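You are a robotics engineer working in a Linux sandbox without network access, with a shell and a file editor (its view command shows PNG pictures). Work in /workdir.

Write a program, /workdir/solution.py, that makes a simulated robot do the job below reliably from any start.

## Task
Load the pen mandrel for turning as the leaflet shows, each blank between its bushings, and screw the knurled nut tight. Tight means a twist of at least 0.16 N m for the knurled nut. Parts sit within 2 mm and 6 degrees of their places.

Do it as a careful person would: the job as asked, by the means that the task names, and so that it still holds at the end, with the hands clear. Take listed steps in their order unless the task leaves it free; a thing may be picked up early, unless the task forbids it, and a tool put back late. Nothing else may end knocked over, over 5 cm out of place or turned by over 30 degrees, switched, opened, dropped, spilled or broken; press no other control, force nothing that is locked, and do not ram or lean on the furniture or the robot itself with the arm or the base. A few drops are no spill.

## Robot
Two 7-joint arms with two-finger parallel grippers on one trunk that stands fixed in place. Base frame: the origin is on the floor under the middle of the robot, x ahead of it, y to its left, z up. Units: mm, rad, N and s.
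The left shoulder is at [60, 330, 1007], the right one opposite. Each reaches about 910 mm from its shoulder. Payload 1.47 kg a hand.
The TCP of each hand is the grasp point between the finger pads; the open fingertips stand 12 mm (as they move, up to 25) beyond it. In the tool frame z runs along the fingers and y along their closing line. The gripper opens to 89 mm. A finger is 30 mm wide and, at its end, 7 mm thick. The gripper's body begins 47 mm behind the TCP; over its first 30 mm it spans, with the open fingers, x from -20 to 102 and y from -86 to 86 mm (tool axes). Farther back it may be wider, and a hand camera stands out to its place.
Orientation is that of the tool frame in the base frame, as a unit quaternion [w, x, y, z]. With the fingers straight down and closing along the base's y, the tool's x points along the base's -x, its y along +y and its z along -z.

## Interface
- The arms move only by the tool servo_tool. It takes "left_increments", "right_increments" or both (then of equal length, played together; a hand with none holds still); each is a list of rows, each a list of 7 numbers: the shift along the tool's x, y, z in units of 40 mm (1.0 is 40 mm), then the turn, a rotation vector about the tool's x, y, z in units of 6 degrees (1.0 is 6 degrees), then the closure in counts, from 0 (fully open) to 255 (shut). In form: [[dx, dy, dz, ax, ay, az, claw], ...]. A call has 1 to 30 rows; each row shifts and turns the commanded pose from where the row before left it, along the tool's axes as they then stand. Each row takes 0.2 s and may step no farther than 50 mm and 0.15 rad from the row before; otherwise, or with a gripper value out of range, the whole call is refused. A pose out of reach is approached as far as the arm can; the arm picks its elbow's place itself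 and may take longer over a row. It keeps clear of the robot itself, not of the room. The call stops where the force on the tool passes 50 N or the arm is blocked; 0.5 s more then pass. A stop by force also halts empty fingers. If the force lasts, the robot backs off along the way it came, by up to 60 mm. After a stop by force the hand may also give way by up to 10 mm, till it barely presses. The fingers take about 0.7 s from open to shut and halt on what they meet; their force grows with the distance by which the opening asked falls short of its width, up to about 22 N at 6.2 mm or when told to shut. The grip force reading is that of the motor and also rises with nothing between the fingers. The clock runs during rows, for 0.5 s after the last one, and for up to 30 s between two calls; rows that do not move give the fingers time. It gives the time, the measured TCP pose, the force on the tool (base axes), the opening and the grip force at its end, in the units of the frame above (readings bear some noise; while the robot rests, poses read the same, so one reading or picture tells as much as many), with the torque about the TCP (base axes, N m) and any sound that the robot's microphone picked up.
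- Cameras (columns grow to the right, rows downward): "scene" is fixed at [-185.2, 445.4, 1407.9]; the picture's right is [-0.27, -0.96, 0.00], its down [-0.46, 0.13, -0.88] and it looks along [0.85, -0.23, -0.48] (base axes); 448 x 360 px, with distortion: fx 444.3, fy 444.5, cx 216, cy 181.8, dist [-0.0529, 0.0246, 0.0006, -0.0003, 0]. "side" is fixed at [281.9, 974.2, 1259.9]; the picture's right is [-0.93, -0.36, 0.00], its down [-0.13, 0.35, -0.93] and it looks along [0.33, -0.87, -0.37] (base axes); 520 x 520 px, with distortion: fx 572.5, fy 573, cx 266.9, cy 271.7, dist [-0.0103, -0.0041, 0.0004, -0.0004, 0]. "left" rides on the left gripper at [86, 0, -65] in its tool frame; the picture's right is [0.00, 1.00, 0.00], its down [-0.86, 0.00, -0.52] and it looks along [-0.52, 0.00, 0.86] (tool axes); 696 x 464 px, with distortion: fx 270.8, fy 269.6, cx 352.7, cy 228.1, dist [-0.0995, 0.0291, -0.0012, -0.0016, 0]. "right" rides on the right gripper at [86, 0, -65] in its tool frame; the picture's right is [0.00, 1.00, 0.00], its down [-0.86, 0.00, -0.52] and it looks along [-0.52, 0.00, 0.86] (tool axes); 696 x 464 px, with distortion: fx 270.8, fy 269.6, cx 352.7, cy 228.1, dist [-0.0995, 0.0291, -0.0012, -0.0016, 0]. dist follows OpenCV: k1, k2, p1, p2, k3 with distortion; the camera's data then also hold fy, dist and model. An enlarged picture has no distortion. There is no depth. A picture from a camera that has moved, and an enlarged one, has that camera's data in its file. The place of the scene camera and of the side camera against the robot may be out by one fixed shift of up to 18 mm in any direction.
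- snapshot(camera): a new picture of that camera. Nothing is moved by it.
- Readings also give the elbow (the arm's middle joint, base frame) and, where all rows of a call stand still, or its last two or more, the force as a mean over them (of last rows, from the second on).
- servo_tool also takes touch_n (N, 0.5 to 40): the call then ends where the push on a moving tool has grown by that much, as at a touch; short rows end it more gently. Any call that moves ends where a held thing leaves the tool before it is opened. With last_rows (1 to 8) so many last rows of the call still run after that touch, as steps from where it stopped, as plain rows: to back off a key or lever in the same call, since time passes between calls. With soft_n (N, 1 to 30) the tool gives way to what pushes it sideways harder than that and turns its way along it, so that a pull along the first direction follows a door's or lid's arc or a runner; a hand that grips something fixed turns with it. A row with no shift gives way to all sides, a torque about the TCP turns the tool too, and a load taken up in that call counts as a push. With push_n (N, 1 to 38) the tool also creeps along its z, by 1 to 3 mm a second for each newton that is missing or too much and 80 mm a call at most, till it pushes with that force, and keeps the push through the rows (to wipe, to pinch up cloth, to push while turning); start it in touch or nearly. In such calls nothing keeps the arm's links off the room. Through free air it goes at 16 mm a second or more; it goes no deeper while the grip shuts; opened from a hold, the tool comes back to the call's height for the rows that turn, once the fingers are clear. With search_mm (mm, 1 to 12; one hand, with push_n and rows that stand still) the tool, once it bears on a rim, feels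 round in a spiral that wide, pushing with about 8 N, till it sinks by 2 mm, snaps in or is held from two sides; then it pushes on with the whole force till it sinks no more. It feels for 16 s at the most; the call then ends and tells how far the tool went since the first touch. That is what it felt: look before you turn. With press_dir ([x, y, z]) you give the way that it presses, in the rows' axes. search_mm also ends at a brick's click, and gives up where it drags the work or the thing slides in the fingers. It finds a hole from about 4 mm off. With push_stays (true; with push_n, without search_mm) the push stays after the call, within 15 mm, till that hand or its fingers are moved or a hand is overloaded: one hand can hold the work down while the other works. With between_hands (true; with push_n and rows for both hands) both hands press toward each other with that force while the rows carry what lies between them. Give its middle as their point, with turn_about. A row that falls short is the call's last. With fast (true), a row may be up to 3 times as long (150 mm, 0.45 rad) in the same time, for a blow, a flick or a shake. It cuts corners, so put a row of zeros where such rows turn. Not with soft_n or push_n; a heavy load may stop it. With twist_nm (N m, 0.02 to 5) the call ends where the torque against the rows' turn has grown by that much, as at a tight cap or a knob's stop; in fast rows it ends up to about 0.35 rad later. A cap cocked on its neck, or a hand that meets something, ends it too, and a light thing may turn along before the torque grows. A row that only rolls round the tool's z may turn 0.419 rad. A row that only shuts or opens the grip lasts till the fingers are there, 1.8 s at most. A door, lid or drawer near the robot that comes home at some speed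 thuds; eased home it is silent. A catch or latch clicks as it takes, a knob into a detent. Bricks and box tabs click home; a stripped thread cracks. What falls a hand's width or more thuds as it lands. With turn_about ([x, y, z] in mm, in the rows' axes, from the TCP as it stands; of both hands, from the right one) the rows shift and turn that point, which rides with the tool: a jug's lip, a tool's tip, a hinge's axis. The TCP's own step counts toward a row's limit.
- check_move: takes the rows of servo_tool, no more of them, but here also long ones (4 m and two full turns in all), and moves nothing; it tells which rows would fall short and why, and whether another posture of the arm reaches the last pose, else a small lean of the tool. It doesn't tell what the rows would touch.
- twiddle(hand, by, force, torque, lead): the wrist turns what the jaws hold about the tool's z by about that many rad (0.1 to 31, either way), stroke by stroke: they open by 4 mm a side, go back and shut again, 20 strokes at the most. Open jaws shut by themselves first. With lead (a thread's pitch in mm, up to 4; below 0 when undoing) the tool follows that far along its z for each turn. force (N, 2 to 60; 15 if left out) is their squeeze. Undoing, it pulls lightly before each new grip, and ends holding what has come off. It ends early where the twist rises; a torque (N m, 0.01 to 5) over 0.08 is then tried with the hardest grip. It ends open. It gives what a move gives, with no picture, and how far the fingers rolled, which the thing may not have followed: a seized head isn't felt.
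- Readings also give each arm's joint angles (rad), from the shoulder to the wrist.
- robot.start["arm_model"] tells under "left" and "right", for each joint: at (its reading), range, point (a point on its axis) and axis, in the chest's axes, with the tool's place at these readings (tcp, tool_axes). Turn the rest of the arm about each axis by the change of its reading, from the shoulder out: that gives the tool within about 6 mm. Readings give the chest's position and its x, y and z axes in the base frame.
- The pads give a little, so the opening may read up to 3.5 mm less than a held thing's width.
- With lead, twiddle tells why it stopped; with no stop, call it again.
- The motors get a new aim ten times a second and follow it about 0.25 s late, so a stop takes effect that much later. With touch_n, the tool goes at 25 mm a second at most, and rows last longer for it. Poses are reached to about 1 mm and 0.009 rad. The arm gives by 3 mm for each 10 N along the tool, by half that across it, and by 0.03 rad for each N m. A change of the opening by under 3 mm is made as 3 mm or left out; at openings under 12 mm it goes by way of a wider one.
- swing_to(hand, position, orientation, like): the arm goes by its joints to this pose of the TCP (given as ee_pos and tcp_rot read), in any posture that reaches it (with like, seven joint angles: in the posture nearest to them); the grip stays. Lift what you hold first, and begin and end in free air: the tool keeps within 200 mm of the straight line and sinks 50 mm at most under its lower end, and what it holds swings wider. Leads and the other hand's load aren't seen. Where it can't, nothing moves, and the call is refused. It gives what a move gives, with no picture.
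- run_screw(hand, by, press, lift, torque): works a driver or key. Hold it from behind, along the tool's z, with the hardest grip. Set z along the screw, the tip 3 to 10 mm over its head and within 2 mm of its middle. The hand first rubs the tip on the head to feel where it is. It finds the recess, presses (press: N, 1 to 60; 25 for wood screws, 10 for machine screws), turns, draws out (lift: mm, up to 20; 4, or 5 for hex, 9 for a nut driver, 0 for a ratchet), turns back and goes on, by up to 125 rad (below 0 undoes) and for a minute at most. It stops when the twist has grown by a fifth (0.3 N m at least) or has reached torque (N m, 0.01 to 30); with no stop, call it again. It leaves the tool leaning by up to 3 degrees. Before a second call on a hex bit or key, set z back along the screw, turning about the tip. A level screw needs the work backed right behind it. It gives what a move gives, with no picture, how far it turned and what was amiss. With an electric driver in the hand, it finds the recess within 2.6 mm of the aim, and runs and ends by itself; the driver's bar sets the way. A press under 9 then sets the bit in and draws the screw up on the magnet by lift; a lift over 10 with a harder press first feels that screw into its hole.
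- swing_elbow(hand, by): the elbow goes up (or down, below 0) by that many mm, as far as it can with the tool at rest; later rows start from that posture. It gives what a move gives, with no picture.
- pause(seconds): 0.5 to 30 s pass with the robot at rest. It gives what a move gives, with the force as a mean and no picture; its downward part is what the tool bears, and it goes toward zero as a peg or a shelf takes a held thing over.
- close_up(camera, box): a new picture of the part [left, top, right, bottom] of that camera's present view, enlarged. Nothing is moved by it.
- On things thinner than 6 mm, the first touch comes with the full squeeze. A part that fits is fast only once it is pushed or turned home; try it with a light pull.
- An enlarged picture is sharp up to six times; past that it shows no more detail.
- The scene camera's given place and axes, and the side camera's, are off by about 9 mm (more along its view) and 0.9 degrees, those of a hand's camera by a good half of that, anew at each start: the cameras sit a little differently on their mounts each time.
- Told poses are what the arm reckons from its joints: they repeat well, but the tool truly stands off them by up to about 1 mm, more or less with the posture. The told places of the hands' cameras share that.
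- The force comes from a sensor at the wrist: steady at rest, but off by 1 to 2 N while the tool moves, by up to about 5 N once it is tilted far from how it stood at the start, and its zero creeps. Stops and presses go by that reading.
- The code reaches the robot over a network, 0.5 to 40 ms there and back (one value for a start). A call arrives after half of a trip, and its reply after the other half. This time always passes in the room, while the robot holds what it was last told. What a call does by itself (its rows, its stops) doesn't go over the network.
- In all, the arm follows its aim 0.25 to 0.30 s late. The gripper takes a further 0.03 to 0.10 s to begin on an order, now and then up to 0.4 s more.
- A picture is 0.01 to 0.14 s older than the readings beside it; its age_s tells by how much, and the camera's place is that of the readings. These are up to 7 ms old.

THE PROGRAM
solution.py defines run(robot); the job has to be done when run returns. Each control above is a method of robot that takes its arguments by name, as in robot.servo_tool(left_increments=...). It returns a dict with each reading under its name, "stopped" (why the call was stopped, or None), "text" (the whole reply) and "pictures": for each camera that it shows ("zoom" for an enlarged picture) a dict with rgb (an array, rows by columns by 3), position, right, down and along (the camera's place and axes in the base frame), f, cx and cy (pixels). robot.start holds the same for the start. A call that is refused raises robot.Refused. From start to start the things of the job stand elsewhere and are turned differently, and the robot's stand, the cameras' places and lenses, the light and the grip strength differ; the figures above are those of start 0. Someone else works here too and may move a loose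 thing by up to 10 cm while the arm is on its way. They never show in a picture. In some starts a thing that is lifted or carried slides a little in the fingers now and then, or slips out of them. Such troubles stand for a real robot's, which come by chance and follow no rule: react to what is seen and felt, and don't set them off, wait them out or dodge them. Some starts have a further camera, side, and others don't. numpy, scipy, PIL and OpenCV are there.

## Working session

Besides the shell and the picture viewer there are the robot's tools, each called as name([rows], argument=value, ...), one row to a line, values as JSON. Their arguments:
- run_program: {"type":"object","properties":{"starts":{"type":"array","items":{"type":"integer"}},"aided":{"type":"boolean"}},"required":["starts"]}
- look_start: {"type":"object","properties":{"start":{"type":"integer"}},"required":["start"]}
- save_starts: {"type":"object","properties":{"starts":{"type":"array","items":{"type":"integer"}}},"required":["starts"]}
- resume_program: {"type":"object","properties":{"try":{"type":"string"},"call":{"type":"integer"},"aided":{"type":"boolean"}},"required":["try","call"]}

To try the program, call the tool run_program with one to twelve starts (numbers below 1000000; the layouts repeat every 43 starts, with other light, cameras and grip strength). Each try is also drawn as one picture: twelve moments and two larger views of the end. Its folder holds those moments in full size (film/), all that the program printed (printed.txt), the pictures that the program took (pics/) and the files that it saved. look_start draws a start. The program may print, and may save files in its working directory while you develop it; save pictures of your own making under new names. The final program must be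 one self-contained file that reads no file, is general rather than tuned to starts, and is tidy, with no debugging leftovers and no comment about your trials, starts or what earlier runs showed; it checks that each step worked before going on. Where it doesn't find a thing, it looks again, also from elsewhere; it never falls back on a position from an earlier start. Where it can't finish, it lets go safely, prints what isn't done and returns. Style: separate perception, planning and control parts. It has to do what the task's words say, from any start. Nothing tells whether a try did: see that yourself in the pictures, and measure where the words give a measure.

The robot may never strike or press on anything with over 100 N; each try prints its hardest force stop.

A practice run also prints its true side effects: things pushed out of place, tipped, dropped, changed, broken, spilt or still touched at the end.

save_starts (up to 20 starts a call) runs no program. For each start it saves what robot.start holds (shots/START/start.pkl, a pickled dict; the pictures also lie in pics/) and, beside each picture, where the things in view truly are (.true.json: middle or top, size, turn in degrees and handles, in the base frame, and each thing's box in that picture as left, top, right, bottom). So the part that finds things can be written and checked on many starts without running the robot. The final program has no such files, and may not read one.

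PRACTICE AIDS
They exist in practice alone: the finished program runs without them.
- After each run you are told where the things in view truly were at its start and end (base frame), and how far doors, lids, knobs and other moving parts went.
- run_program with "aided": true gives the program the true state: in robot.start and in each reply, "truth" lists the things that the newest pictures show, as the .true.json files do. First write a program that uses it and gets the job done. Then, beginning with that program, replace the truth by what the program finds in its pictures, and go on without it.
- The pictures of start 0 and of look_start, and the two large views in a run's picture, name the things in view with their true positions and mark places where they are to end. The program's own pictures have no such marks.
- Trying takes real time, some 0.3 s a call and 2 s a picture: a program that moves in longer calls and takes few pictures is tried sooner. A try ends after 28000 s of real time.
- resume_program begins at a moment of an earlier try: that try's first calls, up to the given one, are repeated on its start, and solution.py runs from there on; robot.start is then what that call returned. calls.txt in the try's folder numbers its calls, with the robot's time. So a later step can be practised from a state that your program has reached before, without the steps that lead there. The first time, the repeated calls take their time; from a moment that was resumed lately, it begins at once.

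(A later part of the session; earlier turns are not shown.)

```bash
cd /workdir && md5sum solution.py dev/final_candidate2.py && wc -l solution.py && ls | head -50
```

```text
d283bb80fd456b77eacd5f27a1473fd6  solution.py
d283bb80fd456b77eacd5f27a1473fd6  dev/final_candidate2.py
2557 solution.py
dev
mont.py
pics
runs
shots
solution.py
src
start0
summ.py
v
```

run_program(starts=[358,359,360,361,362,363])

```text
start 358: the program ran to its end; ended at 655 s after 324 calls; force stops 0; side effects: none; picture: runs/050_start358/film.png
truly, at the start (base frame, mm): spacer middle [462.0, 317.0, 737.0], turned -104.0 degrees; steel bushing middle [491.0, 432.0, 754.0], turned -56.0 degrees; long pen blank middle [709.0, 228.0, 759.0], turned -5.0 degrees; brass bushing middle [519.0, 391.0, 758.0], turned -56.0 degrees; short pen blank middle [891.0, 173.0, 769.0], turned -169.0 degrees; black bushing middle [548.0, 349.0, 754.0], turned -56.0 degrees; spacer middle [678.0, 384.0, 737.0], turned -77.0 degrees; knurled nut middle [590.0, 379.0, 752.0], turned -56.0 degrees; bushing board middle [541.0, 405.0, 743.0], turned -56.0 degrees
truly, at the end (base frame, mm): spacer middle [663.0, 310.0, 927.0], turned -148.0 degrees; steel bushing middle [664.0, 310.0, 787.0], turned -97.0 degrees; long pen blank middle [664.0, 310.0, 819.0], turned -44.0 degrees; brass bushing middle [663.0, 310.0, 854.0], turned -58.0 degrees; short pen blank middle [663.0, 309.0, 884.0], turned -135.0 degrees; black bushing middle [663.0, 310.0, 910.0], turned -42.0 degrees; spacer middle [663.0, 309.0, 771.0], turned -77.0 degrees; knurled nut middle [663.0, 310.0, 942.0], turned 170.0 degrees
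The mandrel is loaded and its nut is tight.

start 359: the program ran to its end; ended at 579 s after 263 calls; force stops 0; side effects: none; picture: runs/050_start359/film.png
truly, at the start (base frame, mm): spacer middle [409.0, 411.0, 737.0], turned 21.0 degrees; steel bushing middle [535.0, 470.0, 754.0], turned -36.0 degrees; long pen blank middle [760.0, 167.0, 774.0], turned -11.0 degrees; brass bushing middle [576.0, 441.0, 758.0], turned -36.0 degrees; short pen blank middle [834.0, 171.0, 769.0], turned -177.0 degrees; black bushing middle [617.0, 412.0, 754.0], turned -36.0 degrees; spacer middle [477.0, 502.0, 737.0], turned 169.0 degrees; knurled nut middle [647.0, 454.0, 752.0], turned -36.0 degrees
truly, at the end (base frame, mm): spacer middle [663.0, 310.0, 927.0], turned 36.0 degrees; steel bushing middle [664.0, 310.0, 787.0], turned -54.0 degrees; long pen blank middle [664.0, 310.0, 819.0], turned 50.0 degrees; brass bushing middle [663.0, 310.0, 854.0], turned -44.0 degrees; short pen blank middle [663.0, 310.0, 884.0], turned -129.0 degrees; black bushing middle [663.0, 310.0, 910.0], turned -39.0 degrees; spacer middle [663.0, 310.0, 771.0], turned 95.0 degrees; knurled nut middle [663.0, 310.0, 942.0], turned 180.0 degrees
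The mandrel is loaded and its nut is tight.

start 360: the program ran to its end; ended at 593 s after 297 calls; force stops 0; side effects: none; picture: runs/050_start360/film.png
truly, at the start (base frame, mm): spacer middle [561.0, -204.0, 737.0], turned 10.0 degrees; steel bushing middle [617.0, 16.0, 754.0], turned -108.0 degrees; long pen blank middle [608.0, -382.0, 774.0], turned -74.0 degrees; brass bushing middle [589.0, -50.0, 758.0], turned -23.0 degrees; short pen blank middle [624.0, -440.0, 769.0], turned -74.0 degrees; black bushing middle [587.0, -80.0, 754.0], turned -108.0 degrees; spacer middle [556.0, -258.0, 737.0], turned 51.0 degrees; knurled nut middle [637.0, -95.0, 752.0], turned -108.0 degrees
truly, at the end (base frame, mm): spacer middle [688.0, -200.0, 771.0], turned 10.0 degrees; steel bushing middle [688.0, -200.0, 787.0], turned -140.0 degrees; long pen blank middle [688.0, -200.0, 819.0], turned -90.0 degrees; brass bushing middle [688.0, -200.0, 854.0], turned -90.0 degrees; short pen blank middle [688.0, -200.0, 884.0], turned 0.0 degrees; black bushing middle [688.0, -200.0, 910.0], turned -109.0 degrees; spacer middle [688.0, -199.0, 927.0], turned 52.0 degrees; knurled nut middle [688.0, -200.0, 942.0], turned 123.0 degrees
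The mandrel is loaded and its nut is tight.

start 361: the program ran to its end; ended at 576 s after 283 calls; force stops 0; side effects: none; picture: runs/050_start361/film.png
truly, at the start (base frame, mm): spacer middle [754.0, 295.0, 737.0], turned 87.0 degrees; steel bushing middle [516.0, 450.0, 754.0], turned -60.0 degrees; long pen blank middle [744.0, 153.0, 774.0], turned -22.0 degrees; brass bushing middle [541.0, 407.0, 758.0], turned -60.0 degrees; short pen blank middle [822.0, 140.0, 769.0], turned 174.0 degrees; black bushing middle [566.0, 364.0, 754.0], turned -60.0 degrees; spacer middle [417.0, 392.0, 737.0], turned -15.0 degrees; knurled nut middle [611.0, 389.0, 752.0], turned -60.0 degrees
truly, at the end (base frame, mm): spacer middle [663.0, 310.0, 771.0], turned 71.0 degrees; steel bushing middle [663.0, 310.0, 787.0], turned -74.0 degrees; long pen blank middle [663.0, 310.0, 819.0], turned 45.0 degrees; brass bushing middle [663.0, 310.0, 854.0], turned -78.0 degrees; short pen blank middle [663.0, 310.0, 884.0], turned -135.0 degrees; black bushing middle [663.0, 309.0, 910.0], turned -73.0 degrees; spacer middle [663.0, 309.0, 927.0], turned 1.0 degrees; knurled nut middle [663.0, 310.0, 942.0], turned 156.0 degrees
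The mandrel is loaded and its nut is tight.

start 362: the program ran to its end; ended at 564 s after 250 calls; force stops 0; side effects: none; picture: runs/050_start362/film.png
truly, at the start (base frame, mm): spacer middle [638.0, 264.0, 737.0], turned -80.0 degrees; steel bushing middle [526.0, 465.0, 754.0], turned -50.0 degrees; long pen blank middle [690.0, 151.0, 774.0], turned -19.0 degrees; brass bushing middle [558.0, 427.0, 758.0], turned -50.0 degrees; short pen blank middle [735.0, 146.0, 769.0], turned 146.0 degrees; black bushing middle [620.0, 373.0, 739.0], turned -32.0 degrees; spacer middle [486.0, 287.0, 737.0], turned 144.0 degrees; knurled nut middle [656.0, 424.0, 752.0], turned -123.0 degrees
truly, at the end (base frame, mm): spacer middle [663.0, 310.0, 771.0], turned -124.0 degrees; steel bushing middle [664.0, 310.0, 787.0], turned -59.0 degrees; long pen blank middle [663.0, 310.0, 819.0], turned 46.0 degrees; brass bushing middle [663.0, 310.0, 854.0], turned -70.0 degrees; short pen blank middle [663.0, 309.0, 884.0], turned -134.0 degrees; black bushing middle [663.0, 310.0, 910.0], turned -21.0 degrees; spacer middle [663.0, 309.0, 927.0], turned 131.0 degrees; knurled nut middle [663.0, 310.0, 942.0], turned 93.0 degrees
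The mandrel is loaded and its nut is tight.

start 363: the program ran to its end; ended at 564 s after 258 calls; force stops 0; side effects: none; picture: runs/050_start363/film.png
truly, at the start (base frame, mm): spacer middle [555.0, 54.0, 737.0], turned 70.0 degrees; steel bushing middle [653.0, 46.0, 754.0], turned -108.0 degrees; long pen blank middle [630.0, -363.0, 774.0], turned -102.0 degrees; brass bushing middle [637.0, -2.0, 758.0], turned -108.0 degrees; short pen blank middle [618.0, -422.0, 769.0], turned -102.0 degrees; black bushing middle [621.0, -49.0, 754.0], turned -108.0 degrees; spacer middle [563.0, -255.0, 737.0], turned 50.0 degrees; knurled nut middle [671.0, -65.0, 752.0], turned -108.0 degrees
truly, at the end (base frame, mm): spacer middle [688.0, -200.0, 927.0], turned 41.0 degrees; steel bushing middle [688.0, -200.0, 787.0], turned -108.0 degrees; long pen blank middle [688.0, -200.0, 819.0], turned -90.0 degrees; brass bushing middle [688.0, -200.0, 854.0], turned -115.0 degrees; short pen blank middle [688.0, -200.0, 884.0], turned -90.0 degrees; black bushing middle [688.0, -200.0, 910.0], turned -142.0 degrees; spacer middle [688.0, -199.0, 771.0], turned 51.0 degrees; knurled nut middle [688.0, -200.0, 942.0], turned 93.0 degrees
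The mandrel is loaded and its nut is tight.
```

View /workdir/runs/050_start358/film.png

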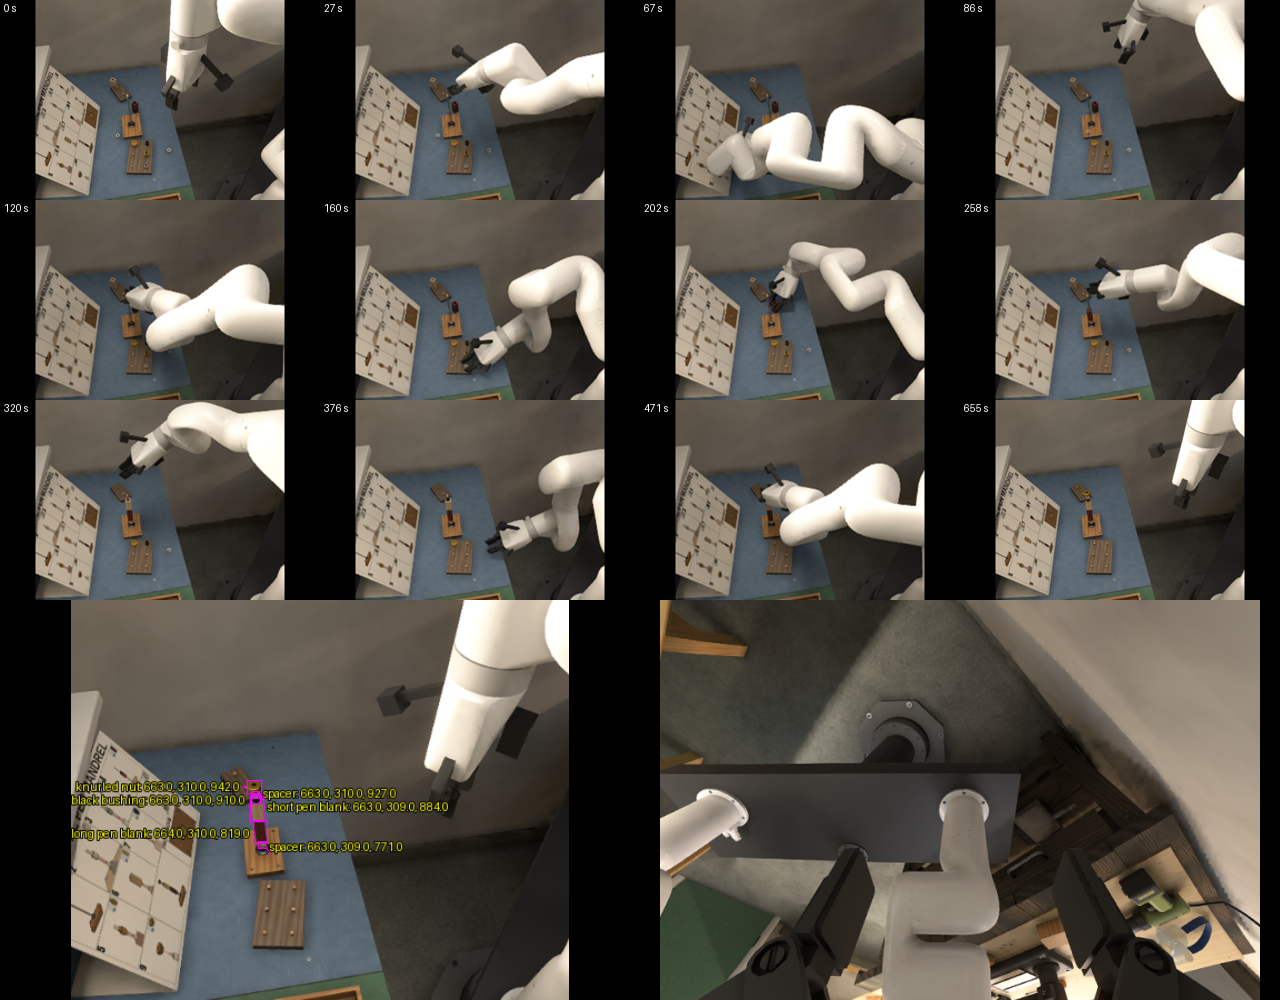

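```bash
cd /workdir && for d in runs/049_* runs/050_*; do echo "== $d: $(wc -l < $d/calls.txt) calls; printed:"; cat $d/printed.txt | head -10; done; ls runs/050_start358; head -60 runs/050_start358/calls.txt | cut -c1-200
```

```text
== runs/049_start352: 296 calls; printed:
The mandrel is loaded and its nut is tight.
== runs/049_start353: 264 calls; printed:
The mandrel is loaded and its nut is tight.
== runs/049_start354: 313 calls; printed:
The mandrel is loaded and its nut is tight.
== runs/049_start355: 271 calls; printed:
The mandrel is loaded and its nut is tight.
== runs/049_start356: 310 calls; printed:
The mandrel is loaded and its nut is tight.
== runs/049_start357: 266 calls; printed:
The mandrel is loaded and its nut is tight.
== runs/050_start358: 324 calls; printed:
The mandrel is loaded and its nut is tight.
== runs/050_start359: 263 calls; printed:
The mandrel is loaded and its nut is tight.
== runs/050_start360: 297 calls; printed:
The mandrel is loaded and its nut is tight.
== runs/050_start361: 283 calls; printed:
The mandrel is loaded and its nut is tight.
== runs/050_start362: 250 calls; printed:
The mandrel is loaded and its nut is tight.
== runs/050_start363: 258 calls; printed:
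The mandrel is loaded and its nut is tight.
calls.txt
film
film.png
pics
printed.txt
solution.py
1 4.9 s swing_to
2 8.7 s swing_to
3 8.8 s close_up
4 12.9 s swing_to
5 12.9 s close_up
6 15.9 s swing_to
7 15.9 s close_up
8 19.0 s swing_to
9 19.1 s close_up
10 20.9 s swing_to
11 21.0 s close_up
12 24.4 s swing_to
13 24.4 s close_up
14 27.1 s swing_to
15 28.2 s servo_tool
16 28.3 s close_up
17 29.7 s servo_tool
18 31.3 s servo_tool
19 33.5 s swing_to
20 33.6 s close_up
21 33.6 s close_up
22 33.7 s close_up
23 33.7 s close_up
24 35.1 s swing_to
25 35.2 s close_up
26 35.2 s close_up
27 35.3 s close_up
28 35.3 s close_up
29 37.5 s swing_to
30 37.5 s close_up
31 37.6 s close_up
32 37.6 s close_up
33 37.7 s close_up
34 55.3 s servo_tool
35 59.3 s swing_to
36 61.2 s servo_tool
37 61.3 s close_up
38 62.5 s servo_tool
39 63.7 s servo_tool
40 65.1 s servo_tool
41 66.1 s servo_tool
42 67.2 s servo_tool
43 67.7 s check_move
44 69.2 s servo_tool
45 71.3 s servo_tool
46 74.3 s servo_tool
47 79.2 s swing_to
48 79.3 s close_up
49 80.9 s servo_tool
50 83.8 s swing_to
51 83.9 s close_up
52 83.9 s close_up
53 84.0 s close_up
54 84.0 s close_up
55 85.8 s swing_to
56 85.9 s close_up
57 85.9 s close_up
58 86.0 s close_up
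59 86.0 s close_up
60 88.2 s swing_to
```

```bash
cd /workdir && cat > /tmp/surv.py <<'E'
import glob,re
for d in sorted(glob.glob('runs/049_*')+glob.glob('runs/050_*')):
    L=[l.split() for l in open(d+'/calls.txt')]
    L=[(int(l[0]),float(l[1]),l[3]) for l in L if len(l)>3]
    g=[];i=0
    while i<len(L):
        j=i
        while j<len(L) and L[j][2]=='close_up': j+=1
        if j-i>=4: g.append((L[i][0],L[i][1]))
        i=max(j,i+1)
    s=[]
    for c,t in g:
        if not s or c-s[-1][-1][0]>7: s.append([])
        s[-1].append((c,t))
    print(d,len(L),[(x[0][0],x[0][1],len(x)) for x in s], 'twiddles',[(c,t) for c,t,n in L if n=='twiddle'])
E
python3 /tmp/surv.py; grep -n "Setback\|class .*Error\|class .*Exception\|raise " solution.py | cut -c1-170
```

```text
runs/049_start352 296 [(20, 33.8, 3), (73, 115.3, 4)] twiddles [(288, 518.4), (289, 585.5), (290, 596.8)]
runs/049_start353 264 [(20, 32.9, 3)] twiddles [(256, 498.4), (257, 564.3), (258, 576.0)]
runs/049_start354 313 [(20, 33.3, 3), (228, 371.3, 4)] twiddles [(304, 530.2), (305, 590.8), (306, 611.4), (307, 622.9)]
runs/049_start355 271 [(20, 33.3, 3)] twiddles [(263, 494.2), (264, 560.3), (265, 571.6)]
runs/049_start356 310 [(20, 33.0, 3), (111, 179.2, 4)] twiddles [(301, 557.8), (302, 617.4), (303, 652.4), (304, 663.7)]
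runs/049_start357 266 [(20, 33.2, 3)] twiddles [(257, 493.3), (258, 553.5), (259, 590.4), (260, 601.7)]
runs/050_start358 324 [(20, 33.6, 3), (51, 83.9, 4), (269, 430.5, 4)] twiddles [(316, 564.3), (317, 631.5), (318, 643.5)]
runs/050_start359 263 [(20, 33.2, 3)] twiddles [(255, 490.7), (256, 556.3), (257, 568.0)]
runs/050_start360 297 [(20, 32.0, 3), (159, 248.5, 4)] twiddles [(289, 502.6), (290, 569.7), (291, 581.2)]
runs/050_start361 283 [(20, 32.5, 3), (43, 64.0, 4)] twiddles [(275, 487.3), (276, 553.3), (277, 564.9)]
runs/050_start362 250 [(20, 33.9, 3)] twiddles [(242, 473.1), (243, 541.0), (244, 552.4)]
runs/050_start363 258 [(20, 32.6, 3)] twiddles [(250, 473.5), (251, 541.3), (252, 552.6)]
21:class Trouble(Exception):
939:            raise Trouble("the bench could not be made out")
2116:            raise Trouble("the bench could not be looked over")
2186:            raise Trouble(f"the {name} slipped out of the fingers")
2193:            raise Trouble(f"the hand was held up: {self.arm.reply['stopped'] or 'out of reach'}")
2207:            raise Trouble("the arm found no way there")
2262:            raise Trouble(f"the {kind.name} is no longer where it was")
2281:                raise Trouble(f"the fingers met something on their way to the {part.kind.name}")
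2288:            raise Trouble(f"the fingers did not close on the {part.kind.name}")
2334:                raise Trouble(f"the {kind.name} has slid too far in the fingers")
2366:            raise Trouble(f"the {self.hold.kind.name} does not go onto the rod")
2400:                raise Trouble("the fingers met something on their way to the nut")
2408:            raise Trouble("the nut does not come tight")
2451:        raise Trouble("the mandrel was not found")
2484:                raise Trouble(f"there is no room to put the {hold.kind.name} down")
2500:        raise Trouble(f"the {kind.name} cannot be {'taken where it lies' if seen else 'found'}")
2510:        raise Trouble(f"the {STACK[self.scene.loaded].name} cannot be got into a good hold")
2516:            raise Trouble(f"the {kind.name} is not on the rod")
2527:                raise Trouble(f"the {part.kind.name} cannot be reached on the rod")
2533:                raise Trouble(f"the {part.kind.name} does not go home")
```

```bash
cd /workdir && sed -n 2100,2557p solution.py
```

```text
                return True
        return False

    def survey(self, planner):
        """Finds the fixtures and the parts that are not yet on the rod."""
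        arm, scene, views = self.arm, planner.scene, []
        rear = azimuth_of(scene.mandrel.R[:, 1])
        arm.set_opening(FULL_OPENING)
        for u, v in self.STATIONS[self.surveys % len(self.STATIONS)]:
            spot = scene.mandrel.to_world([u, v, 0])
            aside = wrap(arm.chain.outward(spot) - rear)
            if self.stand(planner, (viewpoint(spot, 395, rear + share * aside, deg(24), slant)
                                    for share, slant in ((0, 0), (0.5, 0), (1, 0), (1, 0.2)))):
                views.append(arm.mosaic())
        self.surveys += 1
        if not views:
            raise Trouble("the bench could not be looked over")
        survey = Survey(views, scene)
        found = find_fixtures(survey)
        scene.fixtures = found + [old for old in scene.fixtures if all(old.model is not new.model for new in found)]
        scene.bare, self.finder = survey.bare_places(), PartFinder(survey)
        sightings = self.finder.find_all(STACK[scene.loaded:])
        scene.parts = [sighting.part for sighting in sightings]
        self.unconfirmed = {sighting.part: sighting.score for sighting in sightings}

    def vouch_for(self, part):
        """Notes a part that the hand has just set down: it is there, but may have rolled."""
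        self.unconfirmed[part] = 1.0

    def confirm(self, planner, part):
        """Whether the part is there; one that was unclear or does not stand upright is inspected first."""
        score = self.unconfirmed.pop(part, None)
        if score is None or (score > PartFinder.SURE and part.lean < deg(5)):
            return True
        return self.inspect(planner, part) or score > PartFinder.SURE

    def inspect(self, planner, part):
        """Looks at a part from several sides; True if it is made out, its pose then brought up to date."""
        arm, place, pictures = self.arm, part.pose.p, []
        outward = arm.chain.outward(place)
        arm.set_opening(FULL_OPENING)
        for aside, slant in deg(((-60, 25), (0, 5), (60, 25))):
            ways = ((outward + share * aside, slant + more) for share, more in ((1, 0), (0.6, 0.15), (0.3, 0.3)))
            poses = (viewpoint(place, 390 / np.cos(lean), azimuth, lean + deg(25), lean) for azimuth, lean in ways)
            if self.stand(planner, poses):
                pictures.append(arm.look_at(place, part.kind.diagonal + 50))
                pictures[-1].blinds = [*pictures[-1].blinds, *planner.scene.rod_blinds()]
        others = [other.solid() for other in planner.scene.parts if other is not part]
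        sighting = self.finder.identify(part.kind, [place], lambda _: pictures, others, enough=0.6)
        if sighting.score > PartFinder.LIKELY:
            part.pose = sighting.part.pose
        return sighting.score > PartFinder.LIKELY

    def next_on_rod(self, planner):
        """How far over its seat the next part of the stack sits; None if it is not on the rod."""
        arm, scene = self.arm, planner.scene
        kind, outward = STACK[scene.loaded], arm.chain.outward(scene.tip)
        for aside in deg([0, 25]):
            if self.stand(planner, [viewpoint(scene.tip, 300, outward + aside, deg(62), deg(50))]):
                height, score = on_rod(scene, arm.look_at(scene.seat(scene.loaded).p + 5 * UP, kind.diagonal + 40))
                if score > 0.41:
                    return height
        return None


# ======================================================================================
# Control: handling the parts
# ======================================================================================

class Handler:
    """Takes parts, and puts them on the bench or the rod. Each visit begins and ends at the height of travel."""
    TORQUE = 0.24   # N m, half as much again as the nut needs
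    EMPTY = 5.0     # an opening less than any part leaves

    def __init__(self, arm, planner):
        self.arm, self.planner, self.scene = arm, planner, planner.scene
        self.hold, self.tip = None, planner.scene.tip
        self.way_out = []   # poses that lead from where the hand is back to the height of travel

    @property
    def held_pose(self):
        return self.arm.pose @ self.hold.pose

    def check_hold(self):
        if self.hold and self.arm.opening < self.EMPTY:
            name, self.hold = self.hold.kind.name, None
            raise Trouble(f"the {name} slipped out of the fingers")

    def go(self, *waypoints, **options):
        """A move that is not meant to meet anything."""
        arrived = self.arm.move(*waypoints, **options)
        self.check_hold()
        if not arrived:
            raise Trouble(f"the hand was held up: {self.arm.reply['stopped'] or 'out of reach'}")

    def touch_down(self, depth, force, step=2.0):
        """Straight down by that much at most; True if something was touched."""
        arrived = self.arm.move(self.arm.aim.shifted(-depth * UP), step=step, touch_n=force)
        self.check_hold()
        return not arrived

    def descend(self, stance):
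        """Through free air to the top of the stance's way, and down it."""
        arrived = self.arm.travel(stance.way[0], stance.joints)
        self.check_hold()
        if not arrived:
            self.planner.failures.append(stance.tool)
            raise Trouble("the arm found no way there")
        self.way_out = stance.way[::-1]
        if stance.way[1:]:
            self.go(*stance.way[1:], step=30)

    def rise(self):
        """Straight up as far as the arm can, and along the way out to the height of travel."""
        arm = self.arm
        way, self.way_out = [pose.at_height(max(pose.p[2], arm.aim.p[2])) for pose in self.way_out], []
        upward = [arm.aim.at_height(pose.p[2]) for pose in way[:1]]
        for waypoints in (upward + way, upward + way, way):
            if not waypoints or arm.move(*waypoints, step=30):
                break

    @contextmanager
    def visit(self, stance):
        """Down to over the stance, and back up afterwards, whatever has happened."""
        try:
            self.descend(stance)
            yield
        finally:
            self.rise()

    def let_go(self, opening):
        self.hold = None
        self.arm.set_opening(opening)

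    def look_at_hold(self, also=None):
        """Measures how the part now sits between the fingers, in a picture that takes in the point `also`."""
        arm, kind, expected = self.arm, self.hold.kind, self.held_pose
        middle = expected.p if also is None else (expected.p + also) / 2
        picture = arm.look_at(middle, kind.diagonal + 24 + (0 if also is None else kind.radius + 14))
        self.hold = replace(self.hold, pose=arm.pose.inverse() @ between_fingers(kind, expected, arm.pose, picture))
        return picture

    # ---- the bench

    def shift(self, part, transfer):
        """Carries the transfer out; False if the part rests otherwise than was thought, and nothing was done."""
        self.arm.set_opening(transfer.taking.opening)
        with self.visit(transfer.taking):
            if not self.take(part, transfer.taking):
                return False
            put = self.thread if transfer.threads else self.set_down
            put(self.carry(transfer))
        return True

    def take(self, part, stance):
        """Looks at the part, brings its pose up to date and closes on it; False if the stance does not suit it."""
        kind, planned = part.kind, Part(part.kind, stance.part_pose)
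        self.go(stance.tool.shifted((kind.length + 25) * UP))
        picture = self.arm.look_at(planned.pose.p, kind.diagonal + 30)
        seen = resting(planned, picture, 6)
        other_way = Sighting(None, 0.0) if kind.reversible else resting(overturned(planned), picture, 6)
        if max(seen.score, other_way.score) < 0.2:
            raise Trouble(f"the {kind.name} is no longer where it was")
        if other_way.score > 1.15 * seen.score:
            part.pose = other_way.part.pose
            return False
        part.pose = seen.part.pose
        tool = stance.hold.tool_for(part.pose)
        if np.linalg.norm(tool.p - stance.tool.p) > 4 or turn_between(tool.R, stance.tool.R) > deg(8):
            return False
        self.grasp(part, Stance(stance.hold, tool, stance.opening, stance.cost))
        self.scene.parts.remove(part)
        return True

    def grasp(self, part, stance):
        """Feels down into the stance and closes the fingers, which must then stand as wide as the part."""
        arm, width, over = self.arm, stance.hold.width, part.kind.length + 5
        arm.settle(stance.tool.shifted(over * UP))
        if self.touch_down(over, 4, step=5):
            if arm.pose.p[2] > stance.tool.p[2] + 4.5:
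                self.planner.failures.append(stance.tool)
                raise Trouble(f"the fingers met something on their way to the {part.kind.name}")
            arm.move(arm.aim.shifted(UP))
        arm.set_opening(width + 4)
        arm.set_opening(0)
        if not (self.EMPTY if stance.hold.loose else width - 3.5) < arm.opening < width + 2:
            self.planner.failures.append(stance.tool)
            arm.set_opening(max(stance.opening, arm.opening + 5))
            raise Trouble(f"the fingers did not close on the {part.kind.name}")
        self.hold = replace(stance.hold, pose=arm.pose.inverse() @ part.pose)

    def carry(self, transfer):
        """Brings the held part over its new place, low where there is room so that it has not far to fall;
        gives the stance in which to let go of it."""
        arm, routes = self.arm, self.planner.low_routes(self.hold, self.arm.aim, self.arm.joints, transfer)
        routes = ((route, goal) for route, goal in routes if arm.can_follow(*route, goal.tool, *goal.way[::-1]))
        route, placing = next(routes, (None, transfer.placing))
        self.go(arm.aim.shifted(20 * UP), step=5)
        if route is None:
            self.rise()
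            self.check_hold()
            self.descend(placing)
        else:
            start, end, *climb = route
            self.way_out = [end.shifted(70 * UP), *climb, *placing.way[::-1]]
            self.go(start, start, end, end, *climb, step=30)
            self.way_out = placing.way[::-1]
            arm.raise_elbow(arm.chain.solve(arm.pose, arm.joints))
        return placing

    def set_down(self, stance):
        """Leaves the held part on the bench."""
        kind, target = self.hold.kind, stance.part_pose
        self.go(stance.tool.shifted(40 * UP))
        if not self.hold.loose:
            self.look_at_hold()
        tool = self.hold.tool_for(target)
        self.go(tool.shifted(35 * UP), tool.shifted(12 * UP), step=15)
        self.touch_down(20 + stance.drop, 3)
        self.let_go(stance.opening)
        self.scene.parts.append(Part(kind, kind.rested(target.p, self.scene.bench, toppled(target.R))))

    # ---- the rod

    def line_up(self, stance):
        """Brings the part upright just over the rod, by sight; gives the stance for the hold as it now is."""
        scene, kind, seating = self.scene, self.hold.kind, self.planner.seating
        spin, solids = stance.part_pose.yaw - scene.mandrel.yaw, scene.solids()
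        for _ in range(3):
            self.go(stance.beside(self.tip))
            tip, score = find_tip(self.look_at_hold(also=self.tip), scene.mandrel, 4.0)
            self.tip = tip if score > 0.5 else self.tip
            stance = seating(self.hold, spin, solids) or seating(self.hold, spin, solids, room=0.0)
            if stance is None:
                raise Trouble(f"the {kind.name} has slid too far in the fingers")
            if turn_between(stance.tool.R, self.arm.pose.R) < deg(3):
                break
        self.go(stance.over(self.tip, 12))
        self.arm.settle(stance.over(self.tip, 4))
        self.check_hold()
        return stance

    def over_goal(self):
        return self.held_pose.p[2] - self.scene.goal().p[2]

    def feel_down(self):
        self.arm.feel_down(6)
        self.check_hold()

    def enter(self):
        """Down onto the rod's end; True if the rod has gone into the bore."""
        if self.touch_down(13, 4):
            self.feel_down()
        lower_end = self.held_pose.to_world([0, 0, -self.hold.kind.length / 2])
        if self.hold.kind is NUT:
            return flat_distance(lower_end, self.tip) < 2.5 and -6 < lower_end[2] - self.tip[2] < 7
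        return lower_end[2] < self.tip[2] - 6

    def thread(self, stance):
        """Slips the held part over the rod, down to its seat, and lets go; the nut is left on the rod's end."""
        for _ in range(3):
            stance = self.line_up(stance)
            if self.enter():
                break
            self.go(self.arm.aim.shifted(15 * UP), step=10)
        else:
            raise Trouble(f"the {self.hold.kind.name} does not go onto the rod")
        if self.hold.kind is not NUT:
            self.slide_down(stance.drop)
        self.let_go(stance.opening)

    def slide_down(self, drop):
        """Along the rod till the part is `drop` over its seat, or home."""
        arm, free = self.arm, self.over_goal() - (drop or 12)
        if free > 2:
            arm.move(arm.aim.shifted(-free * UP), step=15, soft_n=3)
            arm.aim = Pose(arm.pose.p, arm.aim.R)
            self.check_hold()
        if not drop and self.over_goal() > 1:
            self.touch_down(self.over_goal() + 4, 5)
            if self.over_goal() > 2:
                self.feel_down()

    def reseat(self, part, stance):
        """Takes hold of a part that is caught on the rod, and works it home."""
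        self.arm.set_opening(stance.opening)
        with self.visit(stance):
            self.go(stance.tool.shifted((part.kind.length + 15) * UP))
            self.grasp(part, stance)
            self.feel_down()
            self.let_go(stance.opening)

    def tighten(self, stance):
        """Turns the nut down till the twist has risen to the torque twice running."""
        arm, stops = self.arm, 0
        tool = stance.tool.shifted((self.tip - self.scene.tip))
        arm.set_opening(stance.opening)
        with self.visit(stance):
            arm.settle(tool.shifted(25 * UP))
            if self.touch_down(25, 4, step=5):
                raise Trouble("the fingers met something on their way to the nut")
            for _ in range(8):
                stopped = arm.call("twiddle", by=20, lead=Mandrel.PITCH, torque=self.TORQUE)["stopped"] or ""
                stops = stops + 1 if "torque asked" in stopped else 0
                if stops == 2 or "hold nothing" in stopped:
                    break
            arm.set_opening(stance.opening)
        if stops < 2:
            raise Trouble("the nut does not come tight")


# ======================================================================================
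# The job
# ======================================================================================

class Job:
    """The order of the steps, and what to do when one of them goes wrong."""
    SETBACKS = 8    # how often it may go wrong with one part before the job is given up
    CAUGHT = 3.2    # a part that shows this much higher than those below it did is not home

    def __init__(self, robot):
        self.robot = robot
        self.arms = [Arm(robot, side) for side in ("left", "right")]
        self.observer = self.handler = self.planner = self.scene = None
        self.heights = [0.0]    # how far over their seats the collar and the loaded parts showed

    def park(self, first, second):
        """Parks the first arm; if the second is in its way, that one too."""
        if not first.park():
            second.park()
            first.park()

    def mandrel_guesses(self):
        """Where the mandrel may be: by the first pictures, then by each hand's look round."""
        yield from spot_mandrel([Picture(shot) for shot in self.robot.start["pictures"].values()])
        for arm, idle in (self.arms, self.arms[::-1]):
            self.park(idle, arm)
            yield from spot_mandrel(Observer(arm).look_round())

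    def set_out(self):
        """Finds the mandrel, and picks the arm that is nearer to it."""
        for guess in self.mandrel_guesses():
            arm, idle = sorted(self.arms, key=lambda arm: flat_distance(arm.chain.shoulder, guess.p))
            self.park(idle, arm)
            self.observer = Observer(arm)
            mandrel = self.observer.measure_mandrel(guess)
            if mandrel:
                self.scene = Scene(mandrel)
                self.planner = Planner(arm.chain, self.scene)
                self.handler = Handler(arm, self.planner)
                return
        raise Trouble("the mandrel was not found")

    def load(self):
        """Loads part after part; after a setback it first takes stock."""
        setbacks = 0
        while self.scene.loaded < len(STACK):
            try:
                if not (setbacks or self.scene.parts):
                    self.observer.survey(self.planner)
                if not (setbacks and self.take_stock()):
                    self.fetch()
                self.finish()
                self.scene.loaded, setbacks = self.scene.loaded + 1, 0
            except (Trouble, self.robot.Refused):
                setbacks += 1
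                if setbacks > self.SETBACKS:
                    raise

    def take_stock(self):
        """Empties the hand and looks again; True if the next part turns out to be on the rod."""
        self.empty_hand()
        if self.observer.next_on_rod(self.planner) is not None:
            return True
        self.observer.survey(self.planner)
        return False

    def empty_hand(self):
        """Puts what the hand still holds down on the bench."""
        hold = self.handler and self.handler.hold
        if hold:
            solids = self.scene.solids()
            stance = self.planner.standing(hold, solids) or self.planner.dumping(hold, solids)
            if stance is None:
                raise Trouble(f"there is no room to put the {hold.kind.name} down")
            with self.handler.visit(stance):
                self.handler.set_down(stance)

    def next_transfer(self):
        """The next part and the plan for it; of two alike the one nearer the rod, before the stack hems it in."""
        kind, scene = STACK[self.scene.loaded], self.scene
        parts = [part for part in scene.parts if part.kind is kind]
        for part in sorted(parts, key=lambda part: flat_distance(part.pose.p, scene.tip)):
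            if not self.observer.confirm(self.planner, part):
                scene.parts.remove(part)
                continue
            transfer = self.planner.transfer(part)
            if transfer:
                return part, transfer
        seen = any(part.kind is kind for part in scene.parts)
        raise Trouble(f"the {kind.name} cannot be {'taken where it lies' if seen else 'found'}")

    def fetch(self):
        """Brings the next part onto the rod, if need be by way of better places on the bench."""
        for _ in range(8):
            part, transfer = self.next_transfer()
            if self.handler.shift(part, transfer):
                if transfer.threads:
                    return
                self.observer.vouch_for(self.scene.parts[-1])
        raise Trouble(f"the {STACK[self.scene.loaded].name} cannot be got into a good hold")

    def on_rod(self):
        """The next part as it shows on the rod, and how far it is from home."""
        scene, kind, height = self.scene, STACK[self.scene.loaded], self.observer.next_on_rod(self.planner)
        if height is None:
            raise Trouble(f"the {kind.name} is not on the rod")
        gap = height - np.median(self.heights)
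        self.heights += [height] * int(gap < self.CAUGHT)
        return Part(kind, scene.seat(scene.loaded).shifted(gap * UP)), gap

    def finish(self):
        """Sees to it that the part on the rod is home, and the nut tight."""
        part, gap = self.on_rod()
        if part.kind is NUT or gap >= self.CAUGHT:
            stance = (self.planner.turning if part.kind is NUT else self.planner.regripping)(part)
            if stance is None:
                raise Trouble(f"the {part.kind.name} cannot be reached on the rod")
            if part.kind is NUT:
                self.handler.tighten(stance)
            else:
                self.handler.reseat(part, stance)
            if self.on_rod()[1] > self.CAUGHT + 1:
                raise Trouble(f"the {part.kind.name} does not go home")

    def report(self, reason):
        left = STACK[self.scene.loaded if self.scene else 0:]
        print(f"Not done: {reason}. Still to be fitted: {', '.join(kind.name for kind in left)}.")

    def retire(self):
        """Leaves nothing in the hand, and both hands clear of the work."""
        for step in [self.empty_hand] + [arm.park for arm in self.arms]:
            try:
                step()
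            except (Trouble, self.robot.Refused) as trouble:
                print(f"Not cleared away: {trouble}.")


def run(robot):
    """Does the job; whatever stops it, the hands end empty and clear, and what is left undone is printed."""
    job = Job(robot)
    try:
        job.set_out()
        job.load()
        print("The mandrel is loaded and its nut is tight.")
    except Exception as trouble:
        job.report(trouble)
    job.retire()
```

```bash
cd /workdir && for p in "049_start352 73" "049_start354 228" "049_start356 111" "050_start358 51" "050_start358 269" "050_start360 159" "050_start361 43"; do set -- $p; echo "== $p"; awk -v c=$2 '$1>=c-18 && $1<=c {printf "%s:%s:%s  ", $1,$2,$4}' runs/$1/calls.txt; echo; done; ls runs/050_start358/pics | head -20; cat dev/spy.py | head -80
```

```text
== 049_start352 73
55:85.0:servo_tool  56:87.0:servo_tool  57:89.3:servo_tool  58:90.5:servo_tool  59:93.0:servo_tool  60:95.2:swing_to  61:95.2:close_up  62:96.7:servo_tool  63:101.8:swing_to  64:101.8:close_up  65:104.8:swing_to  66:104.8:close_up  67:107.8:swing_to  68:107.8:close_up  69:111.3:swing_to  70:111.3:close_up  71:112.3:servo_tool  72:115.3:swing_to  73:115.3:close_up  
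== 049_start354 228
210:338.4:servo_tool  211:338.4:close_up  212:344.2:servo_tool  213:344.9:servo_tool  214:345.7:servo_tool  215:349.4:servo_tool  216:352.1:swing_to  217:353.9:swing_to  218:355.9:servo_tool  219:355.9:close_up  220:357.8:servo_tool  221:359.9:servo_tool  222:361.0:servo_tool  223:364.0:servo_tool  224:366.8:swing_to  225:366.8:close_up  226:368.4:servo_tool  227:371.3:swing_to  228:371.3:close_up  
== 049_start356 111
93:149.5:close_up  94:152.7:servo_tool  95:154.6:swing_to  96:156.6:servo_tool  97:156.6:close_up  98:157.9:servo_tool  99:159.1:servo_tool  100:160.3:servo_tool  101:161.4:servo_tool  102:164.6:servo_tool  103:165.8:servo_tool  104:167.2:servo_tool  105:168.5:servo_tool  106:171.7:servo_tool  107:174.2:swing_to  108:174.2:close_up  109:176.3:servo_tool  110:179.2:swing_to  111:179.2:close_up  
== 050_start358 51
33:37.7:close_up  34:55.3:servo_tool  35:59.3:swing_to  36:61.2:servo_tool  37:61.3:close_up  38:62.5:servo_tool  39:63.7:servo_tool  40:65.1:servo_tool  41:66.1:servo_tool  42:67.2:servo_tool  43:67.7:check_move  44:69.2:servo_tool  45:71.3:servo_tool  46:74.3:servo_tool  47:79.2:swing_to  48:79.3:close_up  49:80.9:servo_tool  50:83.8:swing_to  51:83.9:close_up  
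== 050_start358 269
251:406.5:servo_tool  252:409.0:swing_to  253:411.0:servo_tool  254:411.0:close_up  255:412.3:servo_tool  256:413.4:servo_tool  257:414.6:servo_tool  258:415.8:servo_tool  259:417.2:servo_tool  260:418.4:servo_tool  261:419.5:servo_tool  262:419.7:check_move  263:421.1:servo_tool  264:423.9:servo_tool  265:426.4:swing_to  266:426.4:close_up  267:428.0:servo_tool  268:430.5:swing_to  269:430.5:close_up  
== 050_start360 159
141:219.8:swing_to  142:221.6:servo_tool  143:221.6:close_up  144:222.9:servo_tool  145:224.1:servo_tool  146:225.2:servo_tool  147:226.4:servo_tool  148:229.2:servo_tool  149:230.4:servo_tool  150:231.6:servo_tool  151:232.0:check_move  152:233.6:servo_tool  153:236.5:servo_tool  154:239.9:servo_tool  155:243.5:swing_to  156:243.6:close_up  157:245.9:servo_tool  158:248.5:swing_to  159:248.5:close_up  
== 050_start361 43
25:34.0:close_up  26:34.1:close_up  27:34.1:close_up  28:34.1:close_up  29:36.3:swing_to  30:36.3:close_up  31:36.3:close_up  32:36.3:close_up  33:36.3:close_up  34:50.9:servo_tool  35:52.8:swing_to  36:54.8:servo_tool  37:54.8:close_up  38:57.4:servo_tool  39:59.5:swing_to  40:59.5:close_up  41:61.0:servo_tool  42:63.9:swing_to  43:64.0:close_up  
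000_left.json
000_left.png
000_right.json
000_right.png
000_scene.json
000_scene.png
000_side.json
000_side.png
004_zoom.json
004_zoom.png
006_zoom.json
006_zoom.png
009_zoom.json
009_zoom.png
011_zoom.json
011_zoom.png
014_zoom.json
014_zoom.png
016_zoom.json
016_zoom.png


import pickle, time, sys, resource
np.set_printoptions(suppress=True,precision=2,linewidth=190)
NAMES={'spacer':SPACER,'steel bushing':STEEL_BUSHING,'long pen blank':LONG_BLANK,'brass bushing':BRASS_BUSHING,'short pen blank':SHORT_BLANK,'black bushing':BLACK_BUSHING,'knurled nut':NUT}
KINDS=tuple(dict.fromkeys(STACK))
STATE=dict(t=0,n=0,truth=[],job=None); DUMP=[]
def say(*a): (STATE.get('quiet') and a[0][:4]!='MESS') or print(f"[{STATE['n']:3d} {STATE['t']:5.0f}s]",*a,file=open('log.txt','a'))
def true_of(kind,p):
    c=[t for t in STATE['truth'] if NAMES.get(t['name']) is kind]
    if not c: return ''
    t=min(c,key=lambda t:np.linalg.norm(p-t['centre'])); return f"err {p-t['centre']} true tilt {t['tilt']}"
def pk(pic): return (pic.shot,[(b.pose.p,b.pose.R,b.half) for b in pic.blinds],STATE['job'].observer.arm.mount)
def traced(owner,name,show):
    g=owner if isinstance(owner,dict) else None
    f=g[name] if g else getattr(owner,name)
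    def w(*a,**k):
        try: r=f(*a,**k)
        except Trouble as e:
            if not getattr(e,'said',0): e.said=1; say('TROUBLE in',name,':',e)
            raise
        s=show(r,*a,**k) if show else None
        if s: say(name,s)
        return r
    if g: g[name]=w
    else: setattr(owner,name,w)
def st(a): return f"tilt {np.degrees(np.arctan2(a.tool.R[2,0],-a.tool.R[2,2])):.0f} az {np.degrees(wrap(hand_azimuth(a.tool)-STATE['job'].planner.chain.outward(a.tool.p))):.0f} c {a.cost:.1f} way {len(a.way)}"
def sh_transfer(t,pl,part):
    if not t: return f'{part.kind.name} NONE'
    return f"{part.kind.name}: {st(t.taking)} w {t.taking.hold.width:.0f}+{t.taking.opening-t.taking.hold.width:.0f}{' LOOSE roll %.0f'%np.degrees(np.arcsin(t.taking.tool.R[2,1])) if t.taking.hold.loose else ''} -> {'rod' if t.threads else 'bench lean %.0f'%np.degrees(Part(None,t.placing.part_pose).lean)} {st(t.placing)} drop {t.placing.drop}"
def sh_rest(r,part,pic,slack):
    DUMP.append(dict(tag='rest',n=STATE['n'],kind=KINDS.index(part.kind),pose=(part.pose.p,part.pose.R),pic=pk(pic)))
    return f"{r.score:.2f} shift {r.part.pose.p-part.pose.p} turn {np.degrees(turn_between(r.part.pose.R,part.pose.R)):.1f} lean {np.degrees(part.lean):.0f} {true_of(part.kind,r.part.pose.p)}"
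def sh_held(r,kind,exp,tool,pic):
    ax=facing(hand_azimuth(tool),0)*[1,-1,-1]
    DUMP.append(dict(tag='held',n=STATE['n'],kind=KINDS.index(kind),pose=(exp.p,exp.R),tool=(tool.p,tool.R),pic=pk(pic)))
    return f"{support(kind,r,pic)/100:.2f} shift {(r.p-exp.p)@ax} turn {np.degrees(rotation_vector(r.R@exp.R.T)@ax)} {true_of(kind,r.p)}"
def sh_rod(r,sc,pic):
    DUMP.append(dict(tag='rod',n=STATE['n'],loaded=sc.loaded,M=(sc.mandrel.p,sc.mandrel.R),pic=pk(pic)))
    return f"{STACK[sc.loaded].name} {np.array(r)} {true_of(STACK[sc.loaded],sc.seat(sc.loaded).p)}"
G=globals()
traced(Planner,'transfer',sh_transfer); traced(G,'resting',sh_rest); traced(G,'between_fingers',sh_held); traced(G,'on_rod',sh_rod)
traced(G,'find_tip',lambda r,pic,M,s: STATE['job'].scene and f"{r[0]-STATE['job'].scene.tip} {r[1]:.2f}")
traced(G,'calibrate',lambda r,s,a: f"{r[0].p} yaw {np.degrees(r[0].yaw):.1f} mount {r[1][:3]} {np.degrees(r[1][3:])} views {len(s)} anchors {len(a)}")
def off(s):
    c=[t for t in STATE.get('all',[]) if NAMES.get(t['name']) is s.part.kind]
    if not c: return ''
    t=min(c,key=lambda t:np.linalg.norm(s.part.pose.p-t['centre'])); e=np.linalg.norm(s.part.pose.p-t['centre']); a=abs(t['tilt']-np.degrees(s.part.lean))
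    return f" WRONG({t['centre']} {t['tilt']}deg)" if e>5 or min(a,abs(180-a-2*min(t['tilt'],np.degrees(s.part.lean))) if s.part.kind.reversible else 99)>12 else ''
def missing(r,kinds):
    return ''.join(f"; MISSING {k.name} {[(t['centre'],t['tilt']) for t in STATE.get('all',[])[::-1] if NAMES.get(t['name']) is k][:2]} 9deg 0" for k in set(kinds) if sum(s.part.kind is k for s in r)<kinds.count(k))
traced(PartFinder,'find_all',lambda r,pf,kinds:'; '.join(f"{s.part.kind.name} {s.part.pose.p.round()}{off(s)} {np.degrees(s.part.lean):.0f}deg {s.score:.2f}" for s in r)+missing(r,kinds))
_survey=Observer.survey
def survey(self,pl): STATE['all']=[]; _survey(self,pl)
Observer.survey=survey
traced(PartFinder,'identify',lambda r,self,kind,*a,**k: k and (f"{kind.name} {r.score:.2f}"+(f" {r.part.pose.p} lean {np.degrees(r.part.lean):.0f} {true_of(kind,r.part.pose.p)}" if r.part else '')))
def sh_feel(r,arm,push):
    h=STATE['job'].handler
    return f"over goal {h.over_goal():.1f} lateral {(h.held_pose.p-h.tip)[:2]} F {arm.force}"
traced(Arm,'feel_down',sh_feel)
traced(Handler,'touch_down',lambda r,h,d,*a,**k: (r or h.hold) and f"{r} "+(f"over goal {h.over_goal():.1f}" if h.hold else f"z {h.arm.pose.p[2]:.1f}"))
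traced(Job,'report',lambda r,j,why:str(why))
for n in ('take','carry','set_down','thread','tighten','reseat'): traced(Handler,n,None)
def sh_follow(r,arm,*route):
    route=route[:4] if flat_distance(route[-1].p,STATE['job'].scene.tip)<60 else route[:2]
    STATE['route']=f"lift {route[0].p[2]-arm.aim.p[2]:.0f} across {flat_distance(route[0].p,route[1].p):.0f} turn {np.degrees(turn_between(route[0].R,route[1].R)):.0f}"+(f" back {flat_distance(route[2].p,route[3].p):.0f}" if route[2:] else ''); return f"{r} "+STATE['route']
traced(Arm,'can_follow',sh_follow)
def pp(p): return (p.p,p.R)
_lr=Planner.low_routes
def lr(self,hold,tool,joints,t):
    sc=self.scene; models=[BUSHING_BOARD,BLANK_STAND,KIT_TRAY,Leaflet,Wall]
    DUMP.append(dict(tag='route',n=STATE['n'],M=pp(sc.mandrel),loaded=sc.loaded,fix=[(models.index(f.model),pp(f.pose)) for f in sc.fixtures],parts=[(KINDS.index(p.kind),pp(p.pose)) for p in sc.parts],
        hold=(KINDS.index(hold.kind),pp(hold.pose),hold.width),tool=pp(tool),joints=joints,threads=t.threads,placing=(pp(t.placing.tool),t.placing.cost,[pp(w) for w in t.placing.way]),chain=self.chain.__dict__|{'tool':pp(self.chain.tool)}))
    return _lr(self,hold,tool,joints,t)
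Planner.low_routes=lr
traced(Handler,'descend',lambda r,h,s: h.hold and 'HIGH carry')
traced(Arm,'raise_elbow',lambda r,arm,q: STATE['job'].handler and STATE['job'].handler.hold and q is not None and np.abs(arm.joints-q).max()>.8 and f"wanted {q} got {arm.joints}")
for n in ('fetch','finish','take_stock'): traced(Job,n,None)
def sh_travel(r,arm,pose,joints=None):
    n=STATE.pop('ref',0); q=arm.chain.solve(pose) if joints is None else joints
```

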